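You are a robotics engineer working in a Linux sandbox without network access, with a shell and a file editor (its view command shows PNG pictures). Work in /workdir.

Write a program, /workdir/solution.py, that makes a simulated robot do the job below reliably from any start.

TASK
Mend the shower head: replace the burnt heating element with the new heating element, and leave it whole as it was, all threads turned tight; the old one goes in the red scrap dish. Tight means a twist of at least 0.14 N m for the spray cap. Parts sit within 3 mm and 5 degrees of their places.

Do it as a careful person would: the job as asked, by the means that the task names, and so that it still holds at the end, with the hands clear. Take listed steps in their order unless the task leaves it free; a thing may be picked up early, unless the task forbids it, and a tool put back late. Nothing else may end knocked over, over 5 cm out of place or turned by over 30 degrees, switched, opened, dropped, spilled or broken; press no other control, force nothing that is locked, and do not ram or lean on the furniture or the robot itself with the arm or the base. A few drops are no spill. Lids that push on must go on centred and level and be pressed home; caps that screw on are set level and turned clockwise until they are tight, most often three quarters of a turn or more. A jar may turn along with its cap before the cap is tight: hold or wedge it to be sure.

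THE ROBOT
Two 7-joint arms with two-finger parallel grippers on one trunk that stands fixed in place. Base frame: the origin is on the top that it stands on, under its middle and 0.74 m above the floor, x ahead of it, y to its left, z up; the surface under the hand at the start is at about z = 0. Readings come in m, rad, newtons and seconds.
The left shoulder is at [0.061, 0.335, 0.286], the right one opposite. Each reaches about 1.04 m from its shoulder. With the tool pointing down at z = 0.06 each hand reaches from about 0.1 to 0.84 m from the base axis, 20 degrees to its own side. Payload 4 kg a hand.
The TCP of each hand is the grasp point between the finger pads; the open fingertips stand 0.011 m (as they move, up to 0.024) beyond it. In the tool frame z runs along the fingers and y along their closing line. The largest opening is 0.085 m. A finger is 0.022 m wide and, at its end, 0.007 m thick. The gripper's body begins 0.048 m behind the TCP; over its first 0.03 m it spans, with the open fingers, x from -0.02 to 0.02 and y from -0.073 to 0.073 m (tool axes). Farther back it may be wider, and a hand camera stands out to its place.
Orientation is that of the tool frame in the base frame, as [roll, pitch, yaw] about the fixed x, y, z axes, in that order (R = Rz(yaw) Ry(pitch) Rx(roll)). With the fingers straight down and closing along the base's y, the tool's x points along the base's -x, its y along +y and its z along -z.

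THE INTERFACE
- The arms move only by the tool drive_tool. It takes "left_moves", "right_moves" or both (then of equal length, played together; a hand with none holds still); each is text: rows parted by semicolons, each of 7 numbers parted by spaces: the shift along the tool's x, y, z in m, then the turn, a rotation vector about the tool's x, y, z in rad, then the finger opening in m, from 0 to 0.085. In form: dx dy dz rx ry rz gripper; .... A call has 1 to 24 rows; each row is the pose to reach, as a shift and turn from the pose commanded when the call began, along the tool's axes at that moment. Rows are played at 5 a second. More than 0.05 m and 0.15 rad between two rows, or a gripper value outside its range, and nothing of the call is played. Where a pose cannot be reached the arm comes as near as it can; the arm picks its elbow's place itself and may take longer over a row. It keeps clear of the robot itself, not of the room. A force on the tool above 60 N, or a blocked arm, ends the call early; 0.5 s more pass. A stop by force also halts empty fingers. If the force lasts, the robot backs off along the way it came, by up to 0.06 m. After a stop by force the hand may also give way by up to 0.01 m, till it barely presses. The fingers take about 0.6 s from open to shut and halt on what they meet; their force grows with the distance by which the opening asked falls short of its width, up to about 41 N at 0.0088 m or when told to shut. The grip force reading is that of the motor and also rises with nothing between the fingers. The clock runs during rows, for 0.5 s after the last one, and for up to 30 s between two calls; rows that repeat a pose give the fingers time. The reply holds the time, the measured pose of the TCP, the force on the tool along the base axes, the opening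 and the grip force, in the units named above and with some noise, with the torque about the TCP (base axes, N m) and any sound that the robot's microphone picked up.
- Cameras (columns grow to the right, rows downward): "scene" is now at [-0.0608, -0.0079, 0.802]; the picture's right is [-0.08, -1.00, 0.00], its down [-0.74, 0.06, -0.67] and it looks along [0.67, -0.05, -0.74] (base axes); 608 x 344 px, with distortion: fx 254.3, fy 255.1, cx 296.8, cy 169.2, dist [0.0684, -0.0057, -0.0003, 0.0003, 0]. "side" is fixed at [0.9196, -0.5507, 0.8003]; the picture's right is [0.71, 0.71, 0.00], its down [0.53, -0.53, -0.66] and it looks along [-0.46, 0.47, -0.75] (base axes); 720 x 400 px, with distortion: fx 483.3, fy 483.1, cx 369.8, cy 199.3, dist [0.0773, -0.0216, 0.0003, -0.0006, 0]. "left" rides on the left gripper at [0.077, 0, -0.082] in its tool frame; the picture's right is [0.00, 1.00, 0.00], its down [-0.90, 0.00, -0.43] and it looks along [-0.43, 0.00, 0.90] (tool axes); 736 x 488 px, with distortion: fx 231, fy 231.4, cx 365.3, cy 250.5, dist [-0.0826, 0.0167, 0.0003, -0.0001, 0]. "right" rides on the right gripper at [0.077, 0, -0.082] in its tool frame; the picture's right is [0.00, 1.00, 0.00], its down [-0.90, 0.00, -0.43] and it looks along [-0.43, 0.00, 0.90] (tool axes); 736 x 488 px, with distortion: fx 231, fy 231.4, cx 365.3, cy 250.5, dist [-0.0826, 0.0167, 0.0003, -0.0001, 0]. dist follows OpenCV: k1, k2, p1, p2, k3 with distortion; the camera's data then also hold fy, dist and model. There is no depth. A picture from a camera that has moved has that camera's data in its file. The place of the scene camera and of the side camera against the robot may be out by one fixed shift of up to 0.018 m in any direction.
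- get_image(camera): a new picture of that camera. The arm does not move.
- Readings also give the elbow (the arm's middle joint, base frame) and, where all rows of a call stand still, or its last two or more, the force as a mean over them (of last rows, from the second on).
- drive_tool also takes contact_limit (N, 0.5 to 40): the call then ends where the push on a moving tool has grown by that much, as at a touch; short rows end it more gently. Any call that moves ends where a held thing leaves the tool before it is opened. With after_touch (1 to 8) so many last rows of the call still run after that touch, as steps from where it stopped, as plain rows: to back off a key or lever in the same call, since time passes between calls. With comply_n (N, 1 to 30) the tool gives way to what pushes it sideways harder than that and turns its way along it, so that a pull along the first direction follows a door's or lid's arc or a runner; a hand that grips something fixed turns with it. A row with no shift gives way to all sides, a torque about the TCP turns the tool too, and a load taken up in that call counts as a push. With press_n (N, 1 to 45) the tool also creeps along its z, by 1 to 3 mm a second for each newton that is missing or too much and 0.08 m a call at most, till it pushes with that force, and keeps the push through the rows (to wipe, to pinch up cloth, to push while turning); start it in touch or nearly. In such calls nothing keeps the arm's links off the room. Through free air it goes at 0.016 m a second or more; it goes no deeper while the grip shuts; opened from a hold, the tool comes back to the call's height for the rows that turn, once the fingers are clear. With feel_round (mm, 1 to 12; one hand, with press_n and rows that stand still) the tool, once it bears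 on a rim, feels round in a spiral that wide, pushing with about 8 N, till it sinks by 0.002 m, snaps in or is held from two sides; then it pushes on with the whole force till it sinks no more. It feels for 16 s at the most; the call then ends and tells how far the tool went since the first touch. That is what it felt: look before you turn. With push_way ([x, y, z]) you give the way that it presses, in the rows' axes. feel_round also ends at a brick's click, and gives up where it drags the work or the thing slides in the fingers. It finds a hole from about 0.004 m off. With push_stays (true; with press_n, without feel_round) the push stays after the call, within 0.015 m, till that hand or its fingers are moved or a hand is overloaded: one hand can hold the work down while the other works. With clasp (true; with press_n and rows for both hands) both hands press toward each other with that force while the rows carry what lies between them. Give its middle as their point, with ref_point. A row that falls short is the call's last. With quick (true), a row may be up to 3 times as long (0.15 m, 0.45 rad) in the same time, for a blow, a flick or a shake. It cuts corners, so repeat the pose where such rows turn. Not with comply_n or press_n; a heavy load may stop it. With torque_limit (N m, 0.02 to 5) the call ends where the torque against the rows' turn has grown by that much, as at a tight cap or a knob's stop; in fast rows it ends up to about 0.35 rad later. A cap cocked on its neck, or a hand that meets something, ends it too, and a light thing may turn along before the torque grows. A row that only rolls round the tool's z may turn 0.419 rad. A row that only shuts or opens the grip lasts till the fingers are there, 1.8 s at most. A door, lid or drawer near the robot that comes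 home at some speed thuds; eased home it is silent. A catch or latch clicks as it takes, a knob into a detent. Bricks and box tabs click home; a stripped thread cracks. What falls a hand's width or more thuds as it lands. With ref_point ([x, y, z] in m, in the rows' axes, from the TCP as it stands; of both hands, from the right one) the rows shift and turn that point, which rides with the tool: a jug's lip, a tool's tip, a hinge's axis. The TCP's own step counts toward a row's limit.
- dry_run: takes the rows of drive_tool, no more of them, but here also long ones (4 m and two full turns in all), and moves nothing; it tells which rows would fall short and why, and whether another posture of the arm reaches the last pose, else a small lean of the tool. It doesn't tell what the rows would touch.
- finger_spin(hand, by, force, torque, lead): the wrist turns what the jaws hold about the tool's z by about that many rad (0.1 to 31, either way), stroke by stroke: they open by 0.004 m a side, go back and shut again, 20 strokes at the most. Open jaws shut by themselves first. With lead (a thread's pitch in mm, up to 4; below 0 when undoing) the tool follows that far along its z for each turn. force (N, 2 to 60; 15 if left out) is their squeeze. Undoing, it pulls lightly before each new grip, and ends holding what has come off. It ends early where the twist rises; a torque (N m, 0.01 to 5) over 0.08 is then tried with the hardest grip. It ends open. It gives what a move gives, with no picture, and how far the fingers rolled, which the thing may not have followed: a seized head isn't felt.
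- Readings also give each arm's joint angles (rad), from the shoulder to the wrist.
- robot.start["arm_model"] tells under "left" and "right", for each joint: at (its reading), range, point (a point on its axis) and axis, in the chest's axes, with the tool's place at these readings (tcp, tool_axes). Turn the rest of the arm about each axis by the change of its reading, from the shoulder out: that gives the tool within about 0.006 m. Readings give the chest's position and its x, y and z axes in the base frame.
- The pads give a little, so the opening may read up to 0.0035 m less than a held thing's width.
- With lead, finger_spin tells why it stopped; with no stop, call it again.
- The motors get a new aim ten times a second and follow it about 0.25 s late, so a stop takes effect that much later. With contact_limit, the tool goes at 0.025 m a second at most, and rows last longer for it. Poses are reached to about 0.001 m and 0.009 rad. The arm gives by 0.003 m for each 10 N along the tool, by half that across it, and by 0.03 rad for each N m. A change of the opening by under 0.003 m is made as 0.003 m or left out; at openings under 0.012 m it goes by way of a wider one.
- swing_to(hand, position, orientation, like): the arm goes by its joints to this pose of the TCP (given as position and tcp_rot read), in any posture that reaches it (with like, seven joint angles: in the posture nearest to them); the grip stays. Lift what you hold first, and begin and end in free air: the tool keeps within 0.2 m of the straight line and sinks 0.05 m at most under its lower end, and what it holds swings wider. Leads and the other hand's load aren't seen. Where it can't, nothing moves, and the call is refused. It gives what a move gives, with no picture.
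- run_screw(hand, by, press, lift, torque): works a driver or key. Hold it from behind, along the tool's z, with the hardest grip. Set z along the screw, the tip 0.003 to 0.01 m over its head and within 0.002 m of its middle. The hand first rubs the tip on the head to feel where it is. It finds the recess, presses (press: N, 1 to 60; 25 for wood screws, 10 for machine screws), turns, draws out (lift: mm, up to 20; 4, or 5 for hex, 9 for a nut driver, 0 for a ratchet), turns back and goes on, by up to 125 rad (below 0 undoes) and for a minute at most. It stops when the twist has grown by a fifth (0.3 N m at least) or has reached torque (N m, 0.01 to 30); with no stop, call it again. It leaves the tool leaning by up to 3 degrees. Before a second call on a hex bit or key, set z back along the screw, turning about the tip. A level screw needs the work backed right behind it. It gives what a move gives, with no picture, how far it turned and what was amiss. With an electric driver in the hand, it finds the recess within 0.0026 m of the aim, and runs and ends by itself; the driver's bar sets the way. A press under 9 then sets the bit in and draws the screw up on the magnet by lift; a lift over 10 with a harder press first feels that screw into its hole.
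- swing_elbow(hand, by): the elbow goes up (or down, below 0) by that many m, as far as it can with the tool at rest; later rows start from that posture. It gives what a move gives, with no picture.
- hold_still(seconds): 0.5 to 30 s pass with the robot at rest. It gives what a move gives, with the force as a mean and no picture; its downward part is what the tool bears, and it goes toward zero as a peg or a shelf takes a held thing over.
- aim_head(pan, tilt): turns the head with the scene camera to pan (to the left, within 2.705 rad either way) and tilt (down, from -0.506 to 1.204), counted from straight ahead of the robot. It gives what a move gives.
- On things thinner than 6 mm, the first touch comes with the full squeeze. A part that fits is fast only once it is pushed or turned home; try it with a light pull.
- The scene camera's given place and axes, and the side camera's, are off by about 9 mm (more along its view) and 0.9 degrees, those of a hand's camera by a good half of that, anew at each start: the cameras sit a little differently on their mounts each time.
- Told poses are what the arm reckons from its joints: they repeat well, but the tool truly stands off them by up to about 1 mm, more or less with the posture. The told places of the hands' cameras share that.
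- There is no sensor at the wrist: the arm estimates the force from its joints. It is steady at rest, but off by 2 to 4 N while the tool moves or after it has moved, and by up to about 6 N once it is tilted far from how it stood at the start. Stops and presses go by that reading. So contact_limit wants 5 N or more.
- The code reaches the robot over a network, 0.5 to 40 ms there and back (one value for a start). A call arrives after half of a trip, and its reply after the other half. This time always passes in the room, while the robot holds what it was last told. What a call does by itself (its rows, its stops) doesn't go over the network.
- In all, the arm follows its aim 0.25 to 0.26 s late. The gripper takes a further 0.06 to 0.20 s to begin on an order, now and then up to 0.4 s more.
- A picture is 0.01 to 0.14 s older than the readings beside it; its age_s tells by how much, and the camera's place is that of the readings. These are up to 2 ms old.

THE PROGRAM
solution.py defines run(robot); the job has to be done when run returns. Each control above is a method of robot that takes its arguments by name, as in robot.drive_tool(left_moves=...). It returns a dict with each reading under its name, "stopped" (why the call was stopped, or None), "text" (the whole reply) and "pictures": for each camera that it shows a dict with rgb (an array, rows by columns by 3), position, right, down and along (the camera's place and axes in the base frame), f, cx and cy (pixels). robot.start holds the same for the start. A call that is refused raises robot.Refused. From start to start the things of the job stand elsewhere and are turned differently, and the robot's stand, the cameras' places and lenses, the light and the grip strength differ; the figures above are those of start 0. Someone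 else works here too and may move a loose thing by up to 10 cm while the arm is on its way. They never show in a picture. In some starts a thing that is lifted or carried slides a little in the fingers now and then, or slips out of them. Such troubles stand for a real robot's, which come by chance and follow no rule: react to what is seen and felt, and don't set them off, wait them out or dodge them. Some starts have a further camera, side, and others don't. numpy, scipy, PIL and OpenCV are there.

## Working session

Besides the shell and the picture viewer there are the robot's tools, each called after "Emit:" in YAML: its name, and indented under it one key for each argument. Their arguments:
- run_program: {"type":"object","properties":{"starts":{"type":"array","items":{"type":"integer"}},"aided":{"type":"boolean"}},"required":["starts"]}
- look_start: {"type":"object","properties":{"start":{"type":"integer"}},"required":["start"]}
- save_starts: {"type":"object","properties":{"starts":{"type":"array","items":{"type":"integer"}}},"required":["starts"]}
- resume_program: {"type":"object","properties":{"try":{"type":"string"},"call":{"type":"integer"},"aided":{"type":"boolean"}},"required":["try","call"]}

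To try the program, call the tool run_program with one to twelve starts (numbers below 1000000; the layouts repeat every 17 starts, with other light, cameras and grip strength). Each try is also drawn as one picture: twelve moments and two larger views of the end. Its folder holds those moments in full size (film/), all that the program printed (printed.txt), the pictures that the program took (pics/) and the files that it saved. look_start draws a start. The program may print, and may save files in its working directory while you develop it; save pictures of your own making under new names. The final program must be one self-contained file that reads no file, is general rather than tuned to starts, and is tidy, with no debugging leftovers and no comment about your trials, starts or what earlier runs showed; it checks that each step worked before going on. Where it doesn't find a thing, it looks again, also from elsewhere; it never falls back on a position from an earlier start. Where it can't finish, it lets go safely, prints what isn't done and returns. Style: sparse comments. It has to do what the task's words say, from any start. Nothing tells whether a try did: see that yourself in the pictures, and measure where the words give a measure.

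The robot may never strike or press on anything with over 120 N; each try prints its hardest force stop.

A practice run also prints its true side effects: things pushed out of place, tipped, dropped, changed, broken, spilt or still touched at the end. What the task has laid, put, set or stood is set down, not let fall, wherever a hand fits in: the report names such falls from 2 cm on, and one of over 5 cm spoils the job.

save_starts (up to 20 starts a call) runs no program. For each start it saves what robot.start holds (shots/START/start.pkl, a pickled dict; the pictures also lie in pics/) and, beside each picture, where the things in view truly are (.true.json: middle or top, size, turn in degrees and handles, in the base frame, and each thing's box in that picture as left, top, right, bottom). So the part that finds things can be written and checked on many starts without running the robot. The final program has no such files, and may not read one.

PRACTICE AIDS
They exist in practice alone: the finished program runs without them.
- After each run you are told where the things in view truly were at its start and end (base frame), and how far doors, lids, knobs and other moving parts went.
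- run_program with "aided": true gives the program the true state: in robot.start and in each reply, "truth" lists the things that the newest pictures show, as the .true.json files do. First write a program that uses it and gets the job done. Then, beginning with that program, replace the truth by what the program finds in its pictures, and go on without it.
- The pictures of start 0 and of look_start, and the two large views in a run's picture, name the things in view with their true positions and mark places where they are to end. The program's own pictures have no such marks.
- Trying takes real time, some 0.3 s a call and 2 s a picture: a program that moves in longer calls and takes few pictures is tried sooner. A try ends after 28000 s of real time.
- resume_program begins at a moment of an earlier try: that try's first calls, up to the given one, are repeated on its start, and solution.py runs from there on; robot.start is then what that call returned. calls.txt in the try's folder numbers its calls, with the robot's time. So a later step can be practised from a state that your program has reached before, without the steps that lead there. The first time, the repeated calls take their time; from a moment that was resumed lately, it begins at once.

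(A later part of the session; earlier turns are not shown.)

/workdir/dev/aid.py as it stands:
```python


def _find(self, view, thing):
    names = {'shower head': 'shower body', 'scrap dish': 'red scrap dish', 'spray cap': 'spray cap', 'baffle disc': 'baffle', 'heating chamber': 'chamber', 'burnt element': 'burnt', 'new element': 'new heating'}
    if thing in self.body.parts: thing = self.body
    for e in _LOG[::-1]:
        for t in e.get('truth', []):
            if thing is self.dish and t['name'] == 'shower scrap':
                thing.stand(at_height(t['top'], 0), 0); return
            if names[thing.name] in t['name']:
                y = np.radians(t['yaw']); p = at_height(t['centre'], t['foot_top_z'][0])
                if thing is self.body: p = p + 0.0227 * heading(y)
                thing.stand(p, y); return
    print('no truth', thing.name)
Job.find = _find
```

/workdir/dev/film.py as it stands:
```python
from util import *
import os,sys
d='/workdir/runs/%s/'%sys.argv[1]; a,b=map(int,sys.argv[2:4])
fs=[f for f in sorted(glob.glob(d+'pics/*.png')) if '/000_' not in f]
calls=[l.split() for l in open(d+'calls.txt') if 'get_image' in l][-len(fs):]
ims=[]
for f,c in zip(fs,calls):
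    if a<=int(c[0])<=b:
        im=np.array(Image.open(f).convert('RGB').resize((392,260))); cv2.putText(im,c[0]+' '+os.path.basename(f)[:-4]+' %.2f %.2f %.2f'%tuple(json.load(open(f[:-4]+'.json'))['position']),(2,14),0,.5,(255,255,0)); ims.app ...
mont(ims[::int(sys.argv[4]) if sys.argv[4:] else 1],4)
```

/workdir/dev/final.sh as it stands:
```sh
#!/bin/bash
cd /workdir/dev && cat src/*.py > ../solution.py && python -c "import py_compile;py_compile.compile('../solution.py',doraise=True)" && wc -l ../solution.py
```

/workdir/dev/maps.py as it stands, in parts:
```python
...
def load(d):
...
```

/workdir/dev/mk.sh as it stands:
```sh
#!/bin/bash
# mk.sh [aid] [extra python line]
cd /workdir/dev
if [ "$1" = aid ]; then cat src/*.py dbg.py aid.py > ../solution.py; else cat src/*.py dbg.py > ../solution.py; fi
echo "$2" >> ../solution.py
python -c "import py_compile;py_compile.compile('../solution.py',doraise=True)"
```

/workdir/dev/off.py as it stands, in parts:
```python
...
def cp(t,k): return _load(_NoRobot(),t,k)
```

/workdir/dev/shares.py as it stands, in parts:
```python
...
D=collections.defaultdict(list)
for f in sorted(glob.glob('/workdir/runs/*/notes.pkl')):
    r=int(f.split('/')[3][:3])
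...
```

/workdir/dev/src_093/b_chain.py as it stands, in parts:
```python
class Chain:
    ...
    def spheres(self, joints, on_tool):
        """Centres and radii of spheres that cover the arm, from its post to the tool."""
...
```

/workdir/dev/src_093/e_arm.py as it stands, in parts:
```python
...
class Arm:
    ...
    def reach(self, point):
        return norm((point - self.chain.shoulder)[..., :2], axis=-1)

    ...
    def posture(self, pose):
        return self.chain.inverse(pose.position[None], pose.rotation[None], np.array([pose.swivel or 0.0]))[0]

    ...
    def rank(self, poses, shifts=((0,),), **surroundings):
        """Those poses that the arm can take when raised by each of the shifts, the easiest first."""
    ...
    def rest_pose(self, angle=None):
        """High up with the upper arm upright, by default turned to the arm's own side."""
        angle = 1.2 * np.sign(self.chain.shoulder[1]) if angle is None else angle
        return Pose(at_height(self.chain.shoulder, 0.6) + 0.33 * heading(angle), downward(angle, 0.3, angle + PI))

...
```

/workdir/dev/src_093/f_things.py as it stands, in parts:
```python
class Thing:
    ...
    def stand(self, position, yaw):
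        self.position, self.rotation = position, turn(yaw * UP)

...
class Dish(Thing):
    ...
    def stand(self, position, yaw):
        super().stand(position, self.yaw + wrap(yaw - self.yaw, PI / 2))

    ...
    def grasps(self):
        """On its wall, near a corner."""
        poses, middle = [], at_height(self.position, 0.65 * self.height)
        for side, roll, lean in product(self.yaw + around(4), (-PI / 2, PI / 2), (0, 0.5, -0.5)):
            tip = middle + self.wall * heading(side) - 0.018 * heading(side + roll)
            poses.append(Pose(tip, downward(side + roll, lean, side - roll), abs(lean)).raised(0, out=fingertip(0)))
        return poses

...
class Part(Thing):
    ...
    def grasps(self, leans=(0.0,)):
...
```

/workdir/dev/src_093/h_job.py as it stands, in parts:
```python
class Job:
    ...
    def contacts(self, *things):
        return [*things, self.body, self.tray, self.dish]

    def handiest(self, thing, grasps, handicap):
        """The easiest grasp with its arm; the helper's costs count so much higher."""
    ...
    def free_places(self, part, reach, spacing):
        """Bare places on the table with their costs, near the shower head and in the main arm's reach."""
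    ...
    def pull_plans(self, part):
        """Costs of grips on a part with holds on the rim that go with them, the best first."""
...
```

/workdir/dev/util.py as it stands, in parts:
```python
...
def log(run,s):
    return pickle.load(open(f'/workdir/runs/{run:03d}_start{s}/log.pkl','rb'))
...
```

Emit:
run_program:
  starts: [293,294,295,296,297,298,299,300,301,302,303,304]

```text
start 293: the program ran to its end; ended at 685 s after 442 calls; force stops 0; side effects: none; picture: runs/093_start293/film.png
truly, at the start (base frame, m): shower body middle [0.611, -0.252, 0.033], turned -39.0 degrees; new heating element middle [0.872, -0.235, 0.026], turned 29.0 degrees; spray cap middle [0.629, -0.266, 0.084], turned -39.0 degrees; shower scrap top [0.428, -0.21, 0.004], turned 8.0 degrees; red scrap dish middle [0.428, -0.21, 0.013], turned 8.0 degrees; shower leaflet middle [0.672, 0.142, 0.133], turned -8.0 degrees
truly, at the end (base frame, m): shower body middle [0.613, -0.252, 0.033], turned -39.0 degrees; new heating element middle [0.63, -0.266, 0.058], turned -39.0 degrees; spray cap middle [0.63, -0.266, 0.084], turned -40.0 degrees; burnt heating element middle [0.427, -0.212, 0.026], turned 45.0 degrees; shower scrap top [0.428, -0.21, 0.004], turned 8.0 degrees
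truly, parts that move: kitchen light switch slides from 0 (shut) to 4 (open) mm: -0 at the start, -0 to -0 on the way, -0 at the end
The new element is in, the shower head is shut tight and the burnt element is in the dish.

start 294: the program ran to its end; ended at 757 s after 481 calls; force stops 0; side effects: none; picture: runs/093_start294/film.png
truly, at the start (base frame, m): shower body middle [0.539, -0.006, 0.033], turned 37.0 degrees; new heating element middle [0.694, 0.209, 0.026], turned 47.0 degrees; spray cap middle [0.557, 0.008, 0.084], turned 37.0 degrees; shower scrap top [0.354, -0.084, 0.004], turned 54.0 degrees; shower leaflet middle [0.328, 0.284, 0.133], turned 46.0 degrees; red scrap dish middle [0.354, -0.084, 0.013], turned 54.0 degrees; small green tray middle [0.694, 0.209, 0.006], turned 47.0 degrees
truly, at the end (base frame, m): shower body middle [0.539, -0.006, 0.033], turned 37.0 degrees; new heating element middle [0.558, 0.008, 0.058], turned 37.0 degrees; spray cap middle [0.558, 0.008, 0.084], turned 29.0 degrees; burnt heating element middle [0.356, -0.082, 0.026], turned 45.0 degrees; shower scrap top [0.354, -0.084, 0.004], turned 54.0 degrees; guava middle [-0.019, 0.811, 0.395], turned -45.0 degrees
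truly, parts that move: syrup box flap turns from 0 (shut) to 150 (open) degrees: 4 at the start, 4 to 4 on the way, 4 at the end
Trouble: the shower head slipped out.
The new element is in, the shower head is shut tight and the burnt element is in the dish.

start 295: the program ran to its end; ended at 621 s after 421 calls; force stops 0; side effects: none; picture: runs/093_start295/film.png
truly, at the start (base frame, m): shower body middle [0.639, -0.153, 0.033], turned -9.0 degrees; new heating element middle [0.88, -0.184, 0.026], turned 11.0 degrees; spray cap middle [0.661, -0.156, 0.084], turned -9.0 degrees; shower scrap top [0.446, -0.186, 0.004], turned -6.0 degrees; shower leaflet middle [0.682, 0.169, 0.133], turned 8.0 degrees; red scrap dish middle [0.446, -0.186, 0.013], turned -6.0 degrees
truly, at the end (base frame, m): shower body middle [0.639, -0.153, 0.033], turned -10.0 degrees; new heating element middle [0.662, -0.156, 0.058], turned -9.0 degrees; spray cap middle [0.662, -0.156, 0.084], turned -13.0 degrees; burnt heating element middle [0.444, -0.186, 0.026], turned -22.0 degrees; shower scrap top [0.446, -0.186, 0.004], turned -6.0 degrees
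truly, parts that move: kitchen light switch slides from 0 (shut) to 4 (open) mm: -0 at the start, -0 to -0 on the way, -0 at the end
The new element is in, the shower head is shut tight and the burnt element is in the dish.

start 296: the program ran to its end; ended at 708 s after 451 calls; force stops 0; side effects: none; picture: runs/093_start296/film.png
truly, at the start (base frame, m): shower body middle [0.325, 0.27, 0.033], turned 123.0 degrees; new heating element middle [0.203, 0.498, 0.026], turned 64.0 degrees; spray cap middle [0.312, 0.289, 0.084], turned 123.0 degrees; shower scrap top [0.207, 0.074, 0.004], turned 93.0 degrees; red scrap dish middle [0.207, 0.074, 0.013], turned 93.0 degrees; small green tray middle [0.203, 0.498, 0.006], turned 64.0 degrees
truly, at the end (base frame, m): shower body middle [0.325, 0.271, 0.033], turned 123.0 degrees; new heating element middle [0.313, 0.29, 0.058], turned 123.0 degrees; spray cap middle [0.313, 0.29, 0.084], turned 120.0 degrees; burnt heating element middle [0.208, 0.076, 0.026], turned 90.0 degrees; shower scrap top [0.207, 0.074, 0.004], turned 93.0 degrees
The new element is in, the shower head is shut tight and the burnt element is in the dish.

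start 297: the program ran to its end; ended at 663 s after 435 calls; force stops 0; side effects: none; picture: runs/093_start297/film.png
truly, at the start (base frame, m): shower body middle [0.617, -0.266, 0.033], turned -40.0 degrees; new heating element middle [0.829, -0.216, 0.026], turned 9.0 degrees; spray cap middle [0.634, -0.281, 0.084], turned -40.0 degrees; shower scrap top [0.426, -0.194, 0.004], turned 4.0 degrees; shower leaflet middle [0.654, 0.193, 0.133], turned 18.0 degrees; red scrap dish middle [0.426, -0.194, 0.013], turned 4.0 degrees
truly, at the end (base frame, m): shower body middle [0.617, -0.265, 0.033], turned -41.0 degrees; new heating element middle [0.634, -0.28, 0.058], turned -41.0 degrees; spray cap middle [0.634, -0.28, 0.084], turned 5.0 degrees; burnt heating element middle [0.427, -0.196, 0.026], turned -45.0 degrees; shower scrap top [0.426, -0.194, 0.004], turned 4.0 degrees
truly, parts that move: kitchen light switch slides from 0 (shut) to 4 (open) mm: -0 at the start, -0 to -0 on the way, -0 at the end
The new element is in, the shower head is shut tight and the burnt element is in the dish.

start 298: the program ran to its end; ended at 678 s after 438 calls; force stops 0; side effects: none; picture: runs/093_start298/film.png
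truly, at the start (base frame, m): shower body middle [0.663, -0.21, 0.033], turned 1.0 degrees; new heating element middle [0.879, -0.189, 0.026], turned -7.0 degrees; spray cap middle [0.685, -0.21, 0.084], turned 1.0 degrees; shower scrap top [0.427, -0.2, 0.004], turned 3.0 degrees; red scrap dish middle [0.427, -0.2, 0.013], turned 3.0 degrees; shower leaflet middle [0.661, 0.126, 0.133], turned -10.0 degrees
truly, at the end (base frame, m): shower body middle [0.663, -0.21, 0.033], turned 1.0 degrees; new heating element middle [0.686, -0.21, 0.058], turned 0.0 degrees; spray cap middle [0.686, -0.21, 0.084], turned -5.0 degrees; burnt heating element middle [0.428, -0.198, 0.026], turned 67.0 degrees; shower scrap top [0.427, -0.2, 0.004], turned 3.0 degrees
truly, parts that move: kitchen light switch slides from 0 (shut) to 4 (open) mm: -0 at the start, -0 to -0 on the way, -0 at the end
The new element is in, the shower head is shut tight and the burnt element is in the dish.

start 299: the program ran to its end; ended at 572 s after 368 calls; force stops 0; side effects: none; picture: runs/093_start299/film.png
truly, at the start (base frame, m): shower body middle [0.318, -0.266, 0.033], turned -31.0 degrees; new heating element middle [0.558, -0.183, 0.026], turned -34.0 degrees; spray cap middle [0.338, -0.278, 0.084], turned -31.0 degrees; shower scrap top [0.124, -0.164, 0.004], turned 18.0 degrees; shower leaflet middle [0.356, 0.159, 0.133], turned 16.0 degrees; small green tray middle [0.558, -0.183, 0.006], turned -34.0 degrees
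truly, at the end (base frame, m): shower body middle [0.318, -0.265, 0.033], turned -40.0 degrees; new heating element middle [0.335, -0.28, 0.058], turned -40.0 degrees; spray cap middle [0.335, -0.28, 0.084], turned -45.0 degrees; burnt heating element middle [0.125, -0.163, 0.026], turned -112.0 degrees; shower scrap top [0.124, -0.164, 0.004], turned 18.0 degrees; guava middle [0.511, 0.736, 0.395], turned -90.0 degrees
truly, parts that move: syrup box flap turns from 0 (shut) to 150 (open) degrees: 4 at the start, 4 to 4 on the way, 4 at the end; kitchen light switch slides from 0 (shut) to 4 (open) mm: -0 at the start, -0 to -0 on the way, -0 at the end
The new element is in, the shower head is shut tight and the burnt element is in the dish.

start 300: the program ran to its end; ended at 734 s after 470 calls; force stops 0; side effects: none; picture: runs/093_start300/film.png
truly, at the start (base frame, m): shower body middle [0.636, -0.151, 0.033], turned -29.0 degrees; new heating element middle [0.855, -0.295, 0.026], turned 15.0 degrees; spray cap middle [0.656, -0.162, 0.084], turned -29.0 degrees; shower scrap top [0.442, -0.223, 0.004], turned -21.0 degrees; red scrap dish middle [0.442, -0.223, 0.013], turned -21.0 degrees; shower leaflet middle [0.669, 0.138, 0.133], turned -17.0 degrees
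truly, at the end (base frame, m): shower body middle [0.636, -0.15, 0.033], turned -29.0 degrees; new heating element middle [0.655, -0.161, 0.058], turned -29.0 degrees; spray cap middle [0.655, -0.161, 0.084], turned -25.0 degrees; burnt heating element middle [0.444, -0.224, 0.026], turned -23.0 degrees; shower scrap top [0.442, -0.223, 0.004], turned -21.0 degrees
truly, parts that move: kitchen light switch slides from 0 (shut) to 4 (open) mm: -0 at the start, -0 to -0 on the way, -0 at the end
The new element is in, the shower head is shut tight and the burnt element is in the dish.

start 301: the program ran to its end; ended at 701 s after 452 calls; force stops 0; side effects: none; picture: runs/093_start301/film.png
truly, at the start (base frame, m): shower body middle [0.616, -0.155, 0.033], turned 5.0 degrees; new heating element middle [0.816, -0.164, 0.026], turned -4.0 degrees; spray cap middle [0.639, -0.153, 0.084], turned 5.0 degrees; shower scrap top [0.422, -0.22, 0.004], turned -1.0 degrees; red scrap dish middle [0.422, -0.22, 0.013], turned -1.0 degrees; shower leaflet middle [0.695, 0.164, 0.133], turned -2.0 degrees
truly, at the end (base frame, m): shower body middle [0.617, -0.154, 0.033], turned 5.0 degrees; new heating element middle [0.64, -0.153, 0.058], turned 5.0 degrees; spray cap middle [0.64, -0.153, 0.084], turned -2.0 degrees; burnt heating element middle [0.423, -0.221, 0.026], turned -22.0 degrees; shower scrap top [0.422, -0.22, 0.004], turned -1.0 degrees
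truly, parts that move: kitchen light switch slides from 0 (shut) to 4 (open) mm: -0 at the start, -0 to -0 on the way, -0 at the end
The new element is in, the shower head is shut tight and the burnt element is in the dish.

start 302: the program ran to its end; ended at 735 s after 505 calls; force stops 0; side effects: none; picture: runs/093_start302/film.png
truly, at the start (base frame, m): shower body middle [0.497, 0.022, 0.033], turned -4.0 degrees; new heating element middle [0.751, 0.151, 0.026], turned 65.0 degrees; spray cap middle [0.52, 0.02, 0.084], turned -4.0 degrees; shower scrap top [0.363, -0.109, 0.004], turned 33.0 degrees; shower leaflet middle [0.313, 0.304, 0.133], turned 39.0 degrees; red scrap dish middle [0.363, -0.109, 0.013], turned 33.0 degrees; small green tray middle [0.751, 0.151, 0.006], turned 65.0 degrees
truly, at the end (base frame, m): shower body middle [0.496, 0.021, 0.033], turned -3.0 degrees; new heating element middle [0.519, 0.02, 0.058], turned -3.0 degrees; spray cap middle [0.519, 0.02, 0.084], turned -7.0 degrees; burnt heating element middle [0.365, -0.109, 0.026], turned -22.0 degrees; shower scrap top [0.363, -0.109, 0.004], turned 33.0 degrees
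truly, parts that move: syrup box flap turns from 0 (shut) to 150 (open) degrees: 4 at the start, 4 to 4 on the way, 4 at the end
Trouble: the heating chamber does not sit right.
The new element is in, the shower head is shut tight and the burnt element is in the dish.

start 303: the program ran to its end; ended at 608 s after 394 calls; force stops 0; side effects: none; picture: runs/093_start303/film.png
truly, at the start (base frame, m): shower body middle [0.463, 0.042, 0.033], turned 75.0 degrees; new heating element middle [0.65, 0.172, 0.026], turned 50.0 degrees; spray cap middle [0.469, 0.063, 0.084], turned 75.0 degrees; shower scrap top [0.389, -0.146, 0.004], turned 41.0 degrees; shower leaflet middle [0.3, 0.291, 0.133], turned 40.0 degrees; red scrap dish middle [0.389, -0.146, 0.013], turned 41.0 degrees; small green tray middle [0.65, 0.172, 0.006], turned 50.0 degrees
truly, at the end (base frame, m): shower body middle [0.458, 0.047, 0.033], turned 69.0 degrees; new heating element middle [0.466, 0.068, 0.058], turned 69.0 degrees; spray cap middle [0.466, 0.068, 0.084], turned 67.0 degrees; burnt heating element middle [0.391, -0.146, 0.026], turned 45.0 degrees; shower scrap top [0.389, -0.146, 0.004], turned 41.0 degrees
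truly, parts that move: syrup box flap turns from 0 (shut) to 150 (open) degrees: 4 at the start, 4 to 4 on the way, 4 at the end
The new element is in, the shower head is shut tight and the burnt element is in the dish.

start 304: the program ran to its end; ended at 155 s after 91 calls; force stops 0; side effects: none; picture: runs/093_start304/film.png
truly, at the start (base frame, m): shower body middle [0.25, 0.281, 0.033], turned 103.0 degrees; new heating element middle [0.328, 0.535, 0.026], turned 69.0 degrees; spray cap middle [0.245, 0.303, 0.084], turned 103.0 degrees; shower scrap top [0.212, 0.086, 0.004], turned 83.0 degrees; small green tray middle [0.328, 0.535, 0.006], turned 69.0 degrees; red scrap dish middle [0.212, 0.086, 0.013], turned 83.0 degrees; yellow t-shirt middle [0.138, 0.75, 0.022], its own corners (two of the hem, then the upper outer ends) [[0.189, 0.773, 0.003], [0.134, 0.744, 0.002], [0.106, 0.812, 0.001], [0.182, 0.635, 0.002]], the middle of its top edge [0.093, 0.715, 0.002], 22% lying open
truly, at the end (base frame, m): shower body middle [0.092, 0.18, 0.033], turned -137.0 degrees; new heating element middle [0.328, 0.535, 0.026], turned 69.0 degrees; spray cap middle [0.076, 0.165, 0.084], turned -137.0 degrees; shower scrap top [0.212, 0.086, 0.004], turned 83.0 degrees
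Trouble: the left hand has no room to get there.
Trouble: the left hand has no room to get there.
Trouble: the left hand has no room to get there.
Trouble: the left hand has no room to get there.
Trouble: the left hand has no room to get there.
Trouble: the left hand has no room to get there.
Stopped because the left hand has no room to get there. Not done: fetch the new element; take out the spray cap; take out the baffle disc; take out the heating chamber; take out the burnt element; put in the new element; put in the heating chamber; put in the baffle disc; put in the spray cap; put the shower head back; tidy up; clear the hands
```

```bash
cd /workdir/dev; tail -n 75 ../runs/093_start297/calls.txt | cut -c1-150 | head -60
```

```text
361 547.8 s swing_to
362 549.3 s swing_to
363 549.3 s get_image
364 550.3 s drive_tool
365 552.2 s drive_tool
366 552.9 s drive_tool
367 553.6 s drive_tool
368 554.4 s drive_tool
369 555.1 s drive_tool
370 555.8 s drive_tool
371 557.3 s drive_tool
372 558.5 s drive_tool
373 558.6 s get_image
374 561.4 s swing_to
375 563.3 s swing_to
376 563.4 s get_image
377 565.1 s drive_tool
378 565.1 s get_image
379 566.5 s drive_tool
380 567.3 s drive_tool
381 568.0 s drive_tool
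382 568.7 s drive_tool
383 569.4 s drive_tool
384 571.8 s drive_tool
385 580.6 s drive_tool
386 582.0 s drive_tool
387 583.1 s drive_tool
388 584.4 s drive_tool
389 592.4 s swing_to
390 601.0 s swing_to
391 603.0 s swing_to
392 603.0 s get_image
393 604.0 s drive_tool
394 606.1 s drive_tool
395 606.9 s drive_tool
396 607.6 s drive_tool
397 608.3 s drive_tool
398 609.6 s drive_tool
399 616.6 s drive_tool
400 616.6 s get_image
401 619.1 s drive_tool
402 619.1 s get_image
403 621.5 s drive_tool
404 621.5 s get_image
405 624.0 s drive_tool
406 624.0 s get_image
407 625.6 s drive_tool
408 626.9 s drive_tool
409 628.2 s drive_tool
410 629.5 s drive_tool
411 630.8 s drive_tool
412 631.9 s drive_tool
413 631.9 s get_image
414 633.2 s drive_tool
415 635.7 s swing_to
416 637.3 s swing_to
417 637.3 s get_image
418 638.3 s drive_tool
419 640.2 s drive_tool
420 641.0 s drive_tool
```

```bash
cd /workdir/dev && python film.py 093_start297 376 413 && ./mk.sh x ""
```

```text
(no output)
```

View /workdir/v/a.png

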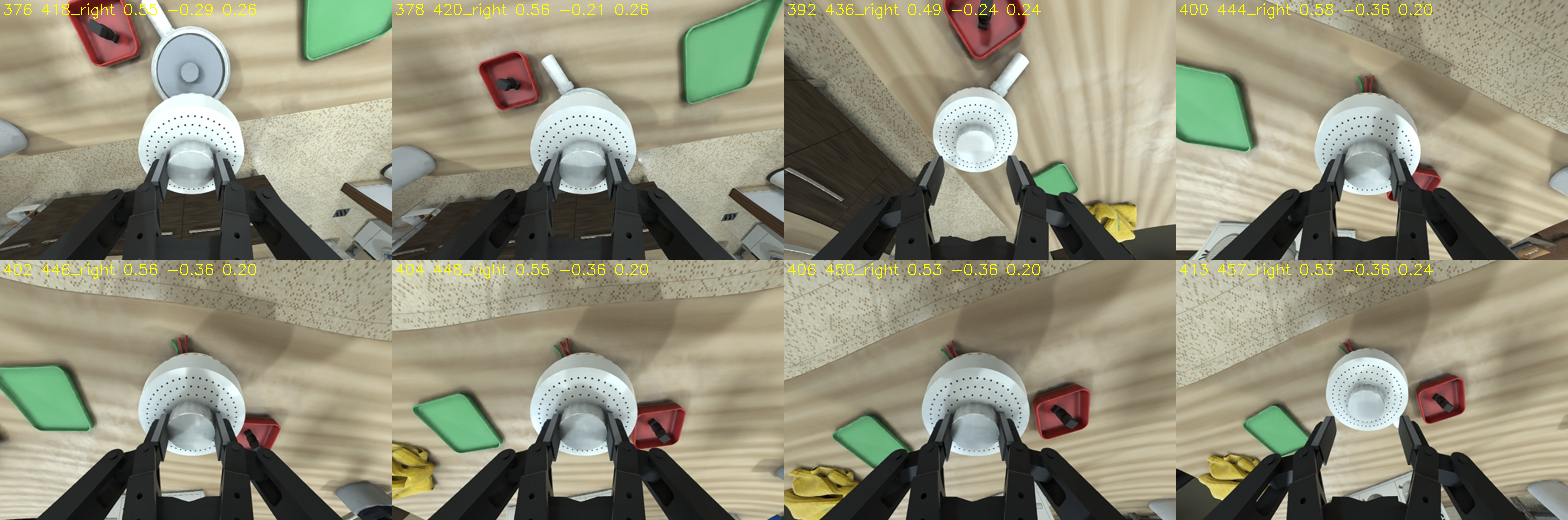

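Emit:
run_program:
  starts: [297,302,304]

```text
start 297: the program ran to its end; ended at 691 s after 462 calls; force stops 0; side effects: none; picture: runs/094_start297/film.png
truly, at the start (base frame, m): shower body middle [0.617, -0.266, 0.033], turned -40.0 degrees; new heating element middle [0.829, -0.216, 0.026], turned 9.0 degrees; spray cap middle [0.634, -0.281, 0.084], turned -40.0 degrees; shower scrap top [0.426, -0.194, 0.004], turned 4.0 degrees; shower leaflet middle [0.654, 0.193, 0.133], turned 18.0 degrees; red scrap dish middle [0.426, -0.194, 0.013], turned 4.0 degrees
truly, at the end (base frame, m): shower body middle [0.617, -0.265, 0.033], turned -41.0 degrees; new heating element middle [0.634, -0.28, 0.058], turned -41.0 degrees; spray cap middle [0.634, -0.28, 0.084], turned -46.0 degrees; burnt heating element middle [0.427, -0.195, 0.026], turned -45.0 degrees; shower scrap top [0.426, -0.194, 0.004], turned 4.0 degrees
truly, parts that move: kitchen light switch slides from 0 (shut) to 4 (open) mm: -0 at the start, -0 to -0 on the way, -0 at the end
The new element is in, the shower head is shut tight and the burnt element is in the dish.
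cpu 28

start 302: the program ran to its end; ended at 599 s after 407 calls; force stops 0; side effects: none; picture: runs/094_start302/film.png
truly, at the start (base frame, m): shower body middle [0.497, 0.022, 0.033], turned -4.0 degrees; new heating element middle [0.751, 0.151, 0.026], turned 65.0 degrees; spray cap middle [0.52, 0.02, 0.084], turned -4.0 degrees; shower scrap top [0.363, -0.109, 0.004], turned 33.0 degrees; shower leaflet middle [0.313, 0.304, 0.133], turned 39.0 degrees; red scrap dish middle [0.363, -0.109, 0.013], turned 33.0 degrees; small green tray middle [0.751, 0.151, 0.006], turned 65.0 degrees
truly, at the end (base frame, m): shower body middle [0.497, 0.022, 0.033], turned -4.0 degrees; new heating element middle [0.52, 0.02, 0.058], turned -4.0 degrees; spray cap middle [0.52, 0.02, 0.084], turned -6.0 degrees; burnt heating element middle [0.365, -0.109, 0.026], turned 0.0 degrees; shower scrap top [0.363, -0.109, 0.004], turned 33.0 degrees
truly, parts that move: syrup box flap turns from 0 (shut) to 150 (open) degrees: 4 at the start, 4 to 4 on the way, 4 at the end
The new element is in, the shower head is shut tight and the burnt element is in the dish.
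cpu 25

start 304: the program ran to its end; ended at 157 s after 91 calls; force stops 0; side effects: none; picture: runs/094_start304/film.png
truly, at the start (base frame, m): shower body middle [0.25, 0.281, 0.033], turned 103.0 degrees; new heating element middle [0.328, 0.535, 0.026], turned 69.0 degrees; spray cap middle [0.245, 0.303, 0.084], turned 103.0 degrees; shower scrap top [0.212, 0.086, 0.004], turned 83.0 degrees; small green tray middle [0.328, 0.535, 0.006], turned 69.0 degrees; red scrap dish middle [0.212, 0.086, 0.013], turned 83.0 degrees; yellow t-shirt middle [0.138, 0.75, 0.022], its own corners (two of the hem, then the upper outer ends) [[0.189, 0.773, 0.003], [0.134, 0.744, 0.002], [0.106, 0.812, 0.001], [0.182, 0.635, 0.002]], the middle of its top edge [0.093, 0.715, 0.002], 22% lying open
truly, at the end (base frame, m): shower body middle [0.091, 0.181, 0.033], turned -137.0 degrees; new heating element middle [0.328, 0.535, 0.026], turned 69.0 degrees; spray cap middle [0.075, 0.165, 0.084], turned -137.0 degrees; shower scrap top [0.212, 0.086, 0.004], turned 83.0 degrees
  T@79 fetch/get_ready/calibrate/approach/choose
Trouble: the left hand has no room to get there.
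  T@81 fetch/get_ready/calibrate/approach/choose
Trouble: the left hand has no room to get there.
  T@83 fetch/get_ready/calibrate/approach/choose
Trouble: the left hand has no room to get there.
  T@85 fetch/get_ready/calibrate/approach/choose
Trouble: the left hand has no room to get there.
  T@87 fetch/get_ready/calibrate/approach/choose
Trouble: the left hand has no room to get there.
  T@89 fetch/get_ready/calibrate/approach/choose
Trouble: the left hand has no room to get there.
Stopped because the left hand has no room to get there. Not done: fetch the new element; take out the spray cap; take out the baffle disc; take out the heating chamber; take out the burnt element; put in the new element; put in the heating chamber; put in the baffle disc; put in the spray cap; put the shower head back; tidy up; clear the hands
cpu 12
```

```bash
cd /workdir/dev && cat > tq.py <<'EOF'
import sys
from util import *
from scipy.spatial.transform import Rotation
r,s=int(sys.argv[1]),int(sys.argv[2]); key=sys.argv[3]
S,L=log(r,s); N=pickle.load(open(f'/workdir/runs/{r:03d}_start{s}/notes.pkl','rb'))
for k,e in enumerate(L,1):
    if key in e['who'] and ('twist' in e['who'] or 'watch_body' in e['who']):
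        A=e['args'];side=A.get('hand') or A.get('camera') or ('left' if 'left_moves' in A else 'right')
        R=Rotation.from_euler('xyz',e[side+'_tcp_rot']).as_matrix()
        if 'twist' in e['who']: print(k,'twist',A[side+'_moves'].split(';')[-1].split()[5],'press',A.get('press_n'),'z %.1f'%(1000*e[side+'_position'][2]),'yaw %.0f'%np.degrees(np.arctan2(R[1,0],R[0,0])),e[side+'_force'],e[side+'_wrist_torque'],e['stopped'] or '')
        else:
            for n in N:
                if n[0]==k and n[2]=='shower head': print('     body',n[3][:2],'yaw %.0f'%np.degrees(n[4]),'proud %.1f'%(1000*n[6]))
EOF
python tq.py 94 297 unscrew; python tq.py 94 297 tighten; python tq.py 94 302 tighten; sed -n 105,160p ../runs/093_start297/calls.txt | awk '{printf "%s:%s:%s ",$1,$2,substr($4,1,1)}'; echo; sed -n 105,160p ../runs/094_start297/calls.txt | awk '{printf "%s:%s:%s ",$1,$2,substr($4,1,1)}'
```

```text
112 twist -0.60000 press 30 z 115.5 yaw -71 [-3.7, -1.7, 30.4] [0.18, 0.44, -0.05] 
     body [ 0.5599 -0.2854] yaw -77 proud 0.0
114 twist -5.00000 press 10 z 117.8 yaw -144 [1.6, 0.8, 8.1] [0.45, 0.24, 0.03] 
126 twist -4.71859 press 10 z 122.4 yaw 165 [1.0, -1.5, 8.0] [0.38, 0.0, -0.07] 
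     body [ 0.5581 -0.2846] yaw -70 proud 4.0
388 twist 3.20000 press 10 z 122.0 yaw 166 [0.2, -0.1, 11.4] [-0.62, 0.01, 0.15] 
405 twist 5.60000 press 10 z 119.2 yaw -171 [1.9, -3.5, 10.1] [0.35, 0.15, 0.19] 
     body [ 0.5562 -0.288 ] yaw -75 proud 0.1
407 twist 0.22000 press 30 z 117.1 yaw 177 [-3.3, -0.8, 28.6] [-0.22, 0.26, 0.02] 
     body [ 0.5564 -0.2883] yaw -75 proud 0.1
409 twist 0.22000 press 30 z 116.3 yaw 164 [-5.8, -1.7, 29.8] [-0.04, 0.01, 0.22] 
     body [ 0.5563 -0.2881] yaw -75 proud 0.0
427 twist 0.22000 press 30 z 116.7 yaw 108 [-7.4, -2.7, 27.6] [-0.02, 0.03, 0.3] 
     body [ 0.5565 -0.2883] yaw -76 proud -0.2
429 twist 0.22000 press 30 z 115.1 yaw 96 [-5.4, -1.7, 30.3] [-0.12, 0.37, 0.55] 
     body [ 0.5579 -0.2883] yaw -80 proud -0.2
431 twist 0.22000 press 30 z 115.3 yaw 83 [-3.8, -2.7, 31.2] [-0.02, 0.33, 0.5] 
     body [ 0.5593 -0.2889] yaw -93 proud -0.1
347 twist 1.90000 press 10 z 122.7 yaw -91 [1.1, -2.1, 9.7] [0.27, -0.02, 0.17] 
358 twist 5.20000 press 10 z 120.2 yaw 167 [-1.9, 2.1, 11.3] [0.05, -0.12, -0.02] 
371 twist 1.74059 press 10 z 119.4 yaw 21 [-2.9, 0.0, 8.6] [0.65, 0.1, 0.1] 
     body [0.4848 0.06  ] yaw -2 proud 0.4
373 twist 0.22000 press 30 z 118.9 yaw 8 [-9.9, 4.9, 28.4] [0.24, 0.04, 0.21] 
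     body [0.4852 0.06  ] yaw -2 proud 0.3
375 twist 0.22000 press 30 z 118.9 yaw -5 [-7.1, 3.5, 28.1] [0.35, 0.02, 0.28] 
     body [0.4869 0.0589] yaw -2 proud 0.0
377 twist 0.22000 press 30 z 118.6 yaw -17 [-5.1, 2.4, 28.4] [0.25, 0.04, 0.35] 
     body [0.4877 0.0586] yaw -3 proud -0.1
379 twist 0.22000 press 30 z 118.5 yaw -29 [-0.3, 0.8, 28.3] [0.2, 0.25, 0.49] 
     body [0.4905 0.0568] yaw -11 proud 0.1
105:173.6:s 106:179.4:s 107:181.7:s 108:181.8:g 109:182.8:d 110:184.7:d 111:185.4:d 112:186.1:d 113:186.8:d 114:187.5:d 115:188.2:d 116:190.1:d 117:192.6:d 118:192.6:g 119:202.6:d 120:203.9:d 121:205.0:d 122:206.2:d 123:207.9:s 124:215.7:s 125:223.8:s 126:224.6:d 127:224.6:g 128:225.7:d 129:227.8:d 130:228.5:d 131:229.2:d 132:231.0:d 133:238.5:d 134:238.5:g 135:240.5:d 136:242.5:s 137:245.8:s 138:245.8:g 139:246.9:d 140:251.1:d 141:252.4:d 142:253.5:d 143:254.8:d 144:256.7:s 145:258.4:s 146:258.4:g 147:259.4:d 148:261.4:d 149:262.1:d 150:262.9:d 151:263.6:d 152:264.3:d 153:265.0:d 154:266.3:d 155:267.4:d 156:267.4:g 157:269.6:s 158:273.2:s 159:273.2:g 160:274.0:d 
105:177.6:d 106:178.3:d 107:179.0:d 108:179.7:d 109:180.4:d 110:181.2:d 111:183.0:d 112:185.6:d 113:185.6:g 114:194.7:d 115:196.0:d 116:197.2:d 117:199.0:d 118:207.2:s 119:214.8:s 120:215.5:d 121:215.5:g 122:216.5:d 123:218.6:d 124:219.3:d 125:220.9:d 126:229.3:d 127:229.3:g 128:231.3:d 129:234.0:s 130:236.7:s 131:236.7:g 132:237.8:d 133:242.5:d 134:243.8:d 135:244.9:d 136:246.2:d 137:248.4:s 138:248.5:g 139:249.7:d 140:251.8:d 141:252.5:d 142:253.2:d 143:253.9:d 144:254.6:d 145:255.3:d 146:256.6:d 147:257.8:d 148:257.8:g 149:259.7:s 150:261.9:s 151:261.9:g 152:262.7:d 153:267.1:d 154:268.2:d 155:269.3:d 156:270.6:d 157:271.5:d 158:274.6:s 159:277.4:s 160:278.7:s 
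```

```bash
cd /workdir && cat > solution.py <<'EOF'
import numpy as np
def show(robot, tag):
    r = robot.get_image(camera='right')
    print(tag, r['right_position'], r['right_force'], r['right_wrist_torque'], [(t['name'][:9], t.get('centre'), t.get('yaw'), t.get('tilt')) for t in r.get('truth', []) if t['name'] in ('spray cap', 'shower body', 'baffle disc', 'heating chamber')])
def run(robot):
    show(robot, 'start')
    for press in (30, 30, 45, 45, 10, 10):
        rows = ['0 0 0 0 0 0 0'] * 4 + ['0 0 0 0 0 %.3f 0' % (0.055 * k) for k in range(1, 5)]
        robot.drive_tool(right_moves='; '.join(rows), press_n=press)
        show(robot, press)
EOF
```

```text
(no output)
```

Emit:
resume_program:
  try: "093_start297"
  call: 400
  aided: true

```text
start 297: the program crashed; ended at 617 s after 1 calls; force stops 0; side effects: shower face is still touched; picture: runs/095_start297/film.png
truly, at the start (base frame, m): shower body middle [0.617, -0.266, 0.033], turned -40.0 degrees; new heating element middle [0.829, -0.216, 0.026], turned 9.0 degrees; spray cap middle [0.634, -0.281, 0.084], turned -40.0 degrees; shower scrap top [0.426, -0.194, 0.004], turned 4.0 degrees; shower leaflet middle [0.654, 0.193, 0.133], turned 18.0 degrees; red scrap dish middle [0.426, -0.194, 0.013], turned 4.0 degrees
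truly, at the end (base frame, m): shower body middle [0.545, -0.262, 0.033], turned -68.0 degrees; new heating element middle [0.554, -0.283, 0.058], turned -68.0 degrees; spray cap middle [0.554, -0.283, 0.085], turned 11.0 degrees; burnt heating element middle [0.427, -0.196, 0.026], turned -45.0 degrees; shower scrap top [0.426, -0.194, 0.004], turned 4.0 degrees; red scrap dish middle [0.426, -0.194, 0.013], turned 4.0 degrees; small green tray middle [0.829, -0.215, 0.006], turned 9.0 degrees
truly, parts that move: kitchen light switch slides from 0 (shut) to 4 (open) mm: -0 at the start, -0 to -0 on the way, -0 at the end
Traceback (most recent call last):
  File "solution.py", line 6, in run
    show(robot, 'start')
    ~~~~^^^^^^^^^^^^^^^^
  File "solution.py", line 4, in show
    print(tag, r['right_position'], r['right_force'], r['right_wrist_torque'], [(t['name'][:9], t.get('centre'), t.get('yaw'), t.get('tilt')) for t in r.get('truth', []) if t['name'] in ('spray cap', 'shower body', 'baffle disc', 'heating chamber')])
               ~^^^^^^^^^^^^^^^^^^
KeyError: 'right_position'
```

```bash
cd /workdir && cat > solution.py <<'EOF'
import numpy as np
def show(robot, tag, r):
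    p = robot.get_image(camera='right')
    print(tag, r.get('right_position'), r.get('right_tcp_rot'), r.get('right_force'), r.get('right_wrist_torque'), r.get('stopped'), [(t['name'][:9], t.get('centre'), t.get('yaw'), t.get('tilt')) for t in p.get('truth', []) if t['name'] in ('spray cap', 'shower body')])
def run(robot):
    show(robot, 'start', robot.start)
    for press in (30, 30, 30, 30, 30, 30, 30, 30, 45):
        rows = ['0 0 0 0 0 0 0'] * 4 + ['0 0 0 0 0 %.3f 0' % (0.055 * k) for k in range(1, 5)]
        show(robot, press, robot.drive_tool(right_moves='; '.join(rows), press_n=press))
EOF
```

```text
(no output)
```

Emit:
resume_program:
  try: "093_start297"
  call: 400
  aided: true

```text
start 297: the program ran to its end; ended at 636 s after 19 calls; force stops 0; side effects: shower face is still touched; picture: runs/096_start297/film.png
truly, at the start (base frame, m): shower body middle [0.617, -0.266, 0.033], turned -40.0 degrees; new heating element middle [0.829, -0.216, 0.026], turned 9.0 degrees; spray cap middle [0.634, -0.281, 0.084], turned -40.0 degrees; shower scrap top [0.426, -0.194, 0.004], turned 4.0 degrees; shower leaflet middle [0.654, 0.193, 0.133], turned 18.0 degrees; red scrap dish middle [0.426, -0.194, 0.013], turned 4.0 degrees
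truly, at the end (base frame, m): shower body middle [0.579, -0.274, 0.033], turned -149.0 degrees; spray cap middle [0.56, -0.286, 0.084], turned -103.0 degrees; burnt heating element middle [0.427, -0.196, 0.026], turned -45.0 degrees; shower scrap top [0.426, -0.194, 0.004], turned 4.0 degrees; red scrap dish middle [0.426, -0.194, 0.013], turned 4.0 degrees; small green tray middle [0.829, -0.215, 0.006], turned 9.0 degrees
start [0.5541, -0.2837, 0.1184] [-3.133, -0.007, -1.222] [2.2, -0.6, 8.7] [0.16, 0.52, -0.07] None [('shower bo', [0.545, -0.262, 0.033], -68.0, 0), ('spray cap', [0.554, -0.283, 0.085], 11.0, 0)]
30 [0.5539, -0.2838, 0.1168] [-3.122, 0.0, -1.433] [-6.9, -1.5, 30.0] [0.14, 0.53, 0.19] None [('shower bo', [0.546, -0.262, 0.033], -68.0, 0), ('spray cap', [0.554, -0.283, 0.084], -2.0, 0)]
30 [0.5541, -0.2838, 0.1163] [-3.126, 0.007, -1.653] [-7.8, -1.5, 28.8] [0.25, 0.06, 0.42] None [('shower bo', [0.546, -0.262, 0.033], -68.0, 0), ('spray cap', [0.554, -0.283, 0.084], -15.0, 0)]
30 [0.5561, -0.2839, 0.1158] [-3.124, 0.009, -1.867] [-0.7, 0.5, 26.6] [0.16, 0.24, 0.47] None [('shower bo', [0.55, -0.262, 0.033], -73.0, 0), ('spray cap', [0.556, -0.284, 0.084], -27.0, 0)]
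30 [0.5559, -0.2857, 0.1153] [-3.129, 0.011, -2.09] [-1.2, -1.8, 30.4] [0.26, 0.87, 0.39] None [('shower bo', [0.555, -0.263, 0.033], -86.0, 0), ('spray cap', [0.556, -0.285, 0.084], -40.0, 0)]
30 [0.5557, -0.2852, 0.1154] [-3.133, 0.016, -2.311] [-1.6, -1.1, 30.7] [0.28, 0.75, 0.67] None [('shower bo', [0.559, -0.262, 0.033], -99.0, 0), ('spray cap', [0.556, -0.285, 0.084], -53.0, 0)]
30 [0.5558, -0.2854, 0.1153] [-3.134, 0.017, -2.53] [-4.3, -0.4, 30.2] [0.15, 0.24, 0.28] None [('shower bo', [0.564, -0.264, 0.033], -111.0, 0), ('spray cap', [0.556, -0.285, 0.084], -65.0, 0)]
30 [0.5564, -0.285, 0.1153] [-3.136, 0.021, -2.752] [-0.7, -1.7, 30.0] [0.15, 0.42, 0.47] None [('shower bo', [0.57, -0.266, 0.033], -124.0, 0), ('spray cap', [0.557, -0.285, 0.084], -78.0, 0)]
30 [0.5564, -0.2851, 0.1153] [-3.138, 0.023, -2.969] [-0.7, -1.0, 28.6] [-0.1, 0.14, 0.34] None [('shower bo', [0.574, -0.269, 0.033], -136.0, 0), ('spray cap', [0.557, -0.285, 0.084], -91.0, 0)]
45 [0.5591, -0.2858, 0.1152] [-3.14, 0.03, 3.1] [-1.5, -2.4, 45.3] [0.01, 0.27, 0.67] None [('shower bo', [0.579, -0.274, 0.033], -149.0, 0), ('spray cap', [0.56, -0.286, 0.084], -103.0, 0)]
```

```bash
cd /workdir/dev && ./final.sh; grep -c . ../runs/093_start302/calls.txt; python film.py 093_start302 270 345; python - <<'EOF'
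from PIL import Image
a=Image.open('/workdir/v/a.png'); b=Image.open('/workdir/runs/094_start304/film.png').crop((0,600,1280,1000))
M=Image.new('RGB',(a.width,a.height+b.height)); M.paste(a,(0,0)); M.paste(b,(0,a.height)); M.save('/workdir/v/a.png')
EOF
```

```text
1968 ../solution.py
505
```

View /workdir/v/a.png

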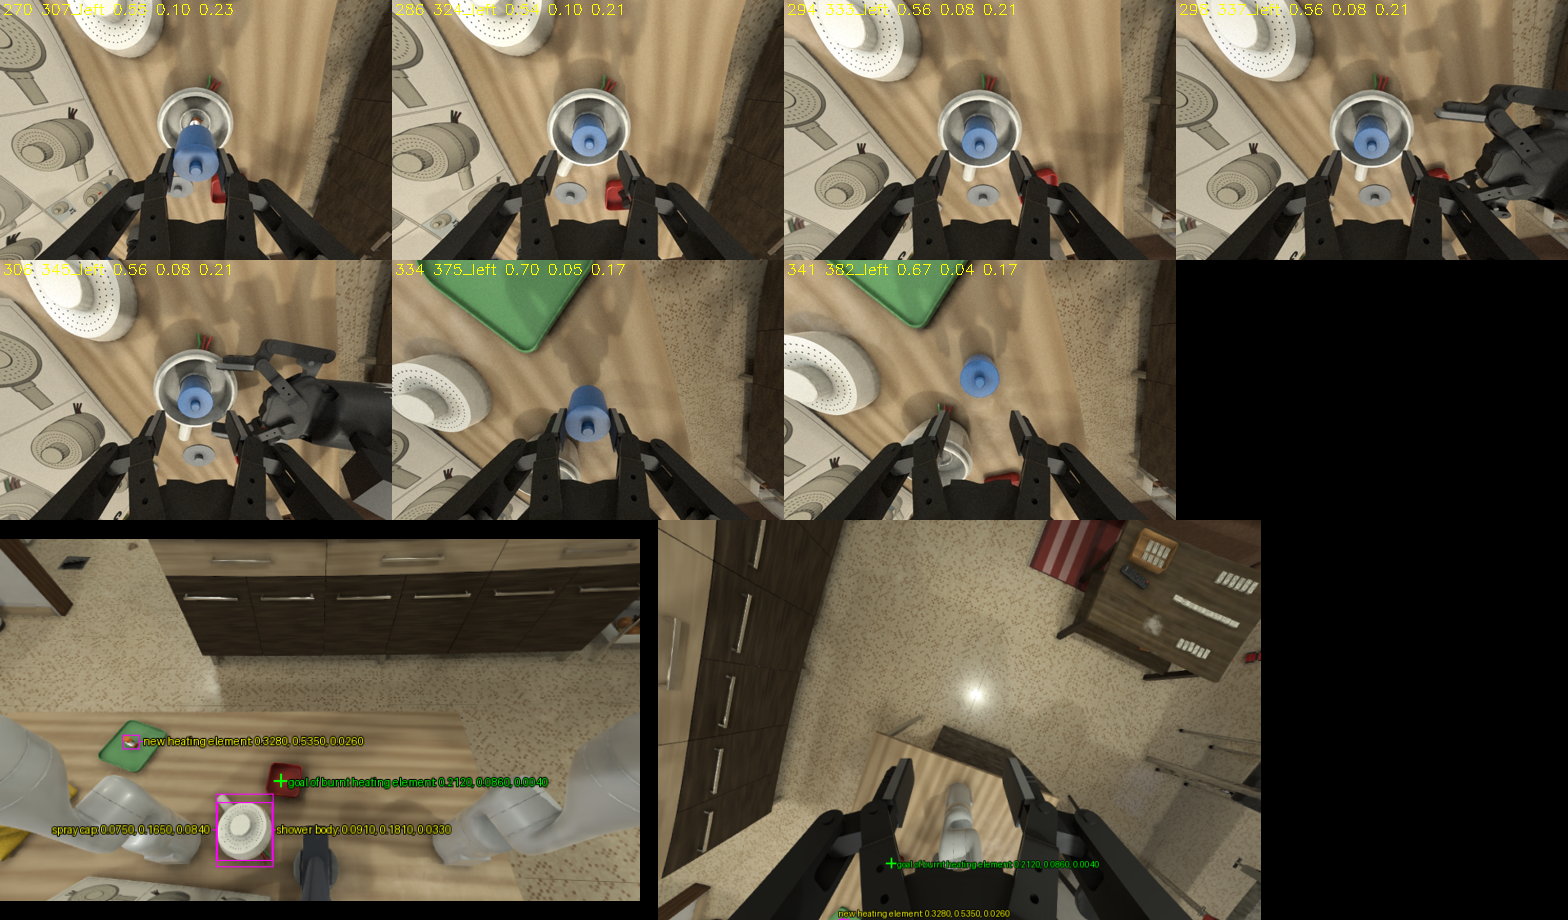

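```bash
cd /workdir/dev && cat > m20.py <<'EOF'
from off import *
import collections,sys
D=collections.defaultdict(list)
for f in sorted(glob.glob('/workdir/runs/*/notes.pkl')):
    r=int(f.split('/')[3][:3])
    if r in (54,58,87,94):
        S,L=pickle.load(open(f.replace('notes','log'),'rb')); N=pickle.load(open(f,'rb'))
        for n in N:
            if n[1]=='refine' and L[n[0]-1]['who'][-4:-2]==['mount','watch_body']: D[n[2]].append((round(float(n[3]),2),f.split('/')[3][9:]+':'+str(n[0])))
for k,v in D.items():
    v.sort();print(k,len(v),'median',v[len(v)//2][0],' '.join(f'{a}@{b}' for a,b in v[:9]))
EOF
python m20.py
cat > m21.py <<'EOF'
from off import *
J=cp('094_start304',3); arm,body=J.main,J.body; here=body.position
sites=[(p,c+1) for p,c in J.free_places(body,(0.32,0.5),0.06)][:10]+[(here,40*max(arm.reach(here)-.5,0))]
parts=body.parts
for place,cost in sites:
    body.parts=[J.chamber]; body.stand(place,body.yaw); pl=J.pull_plans(J.chamber)
    body.parts=parts; body.stand(place,body.yaw)
    rest=arm.spheres(arm.posture(arm.rest_pose()))
    print(place[:2],'%.2f'%cost,[round(p[0],2) for p in pl[:1]],[len(J.helper.rank(J.cap.grasps([l]),[(0,),(0.05,)],touch=J.contacts(),beside=rest,opening=.085)) for l in (0,.5,-.5)],len(arm.rank(J.cap.grasps(),[(0,),(0.05,)],touch=J.contacts())))
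for h in (-99,99): p,a=J.handiest(J.new,J.new.grasps(J.LEANS),h); print(a.side,p.cost,p.rotation[2,2])
EOF
python m21.py
```

```text
[0.075 0.165] 1.66 [np.float64(1.49)] [0, 20, 23] 76
[ 0.315 -0.045] 2.07 [np.float64(1.28)] [114, 95, 103] 114
[ 0.255 -0.075] 2.14 [np.float64(1.35)] [91, 89, 98] 112
[ 0.315 -0.105] 2.24 [np.float64(1.32)] [115, 97, 101] 113
[0.345 0.015] 2.42 [np.float64(1.31)] [114, 93, 102] 114
[0.345 0.075] 2.57 [np.float64(1.3)] [114, 89, 100] 114
[ 0.135 -0.015] 2.60 [np.float64(1.56)] [39, 42, 48] 49
[ 0.345 -0.165] 2.86 [np.float64(1.25)] [115, 83, 82] 114
[0.2449 0.3036] 6.40 [np.float64(1.45)] [0, 43, 63] 115
left 0.2372558331835923 -0.9999999999999999
right 3.94998718441248 -0.7648421872844883Traceback (most recent call last):
  File "/workdir/dev/m20.py", line 7, in <module>
    S,L=pickle.load(open(f.replace('notes','log'),'rb')); N=pickle.load(open(f,'rb'))
                    ~~~~^^^^^^^^^^^^^^^^^^^^^^^^^^^^^^^
FileNotFoundError: [Errno 2] No such file or directory: '/workdir/runs/054_start190/log.pkl'
```

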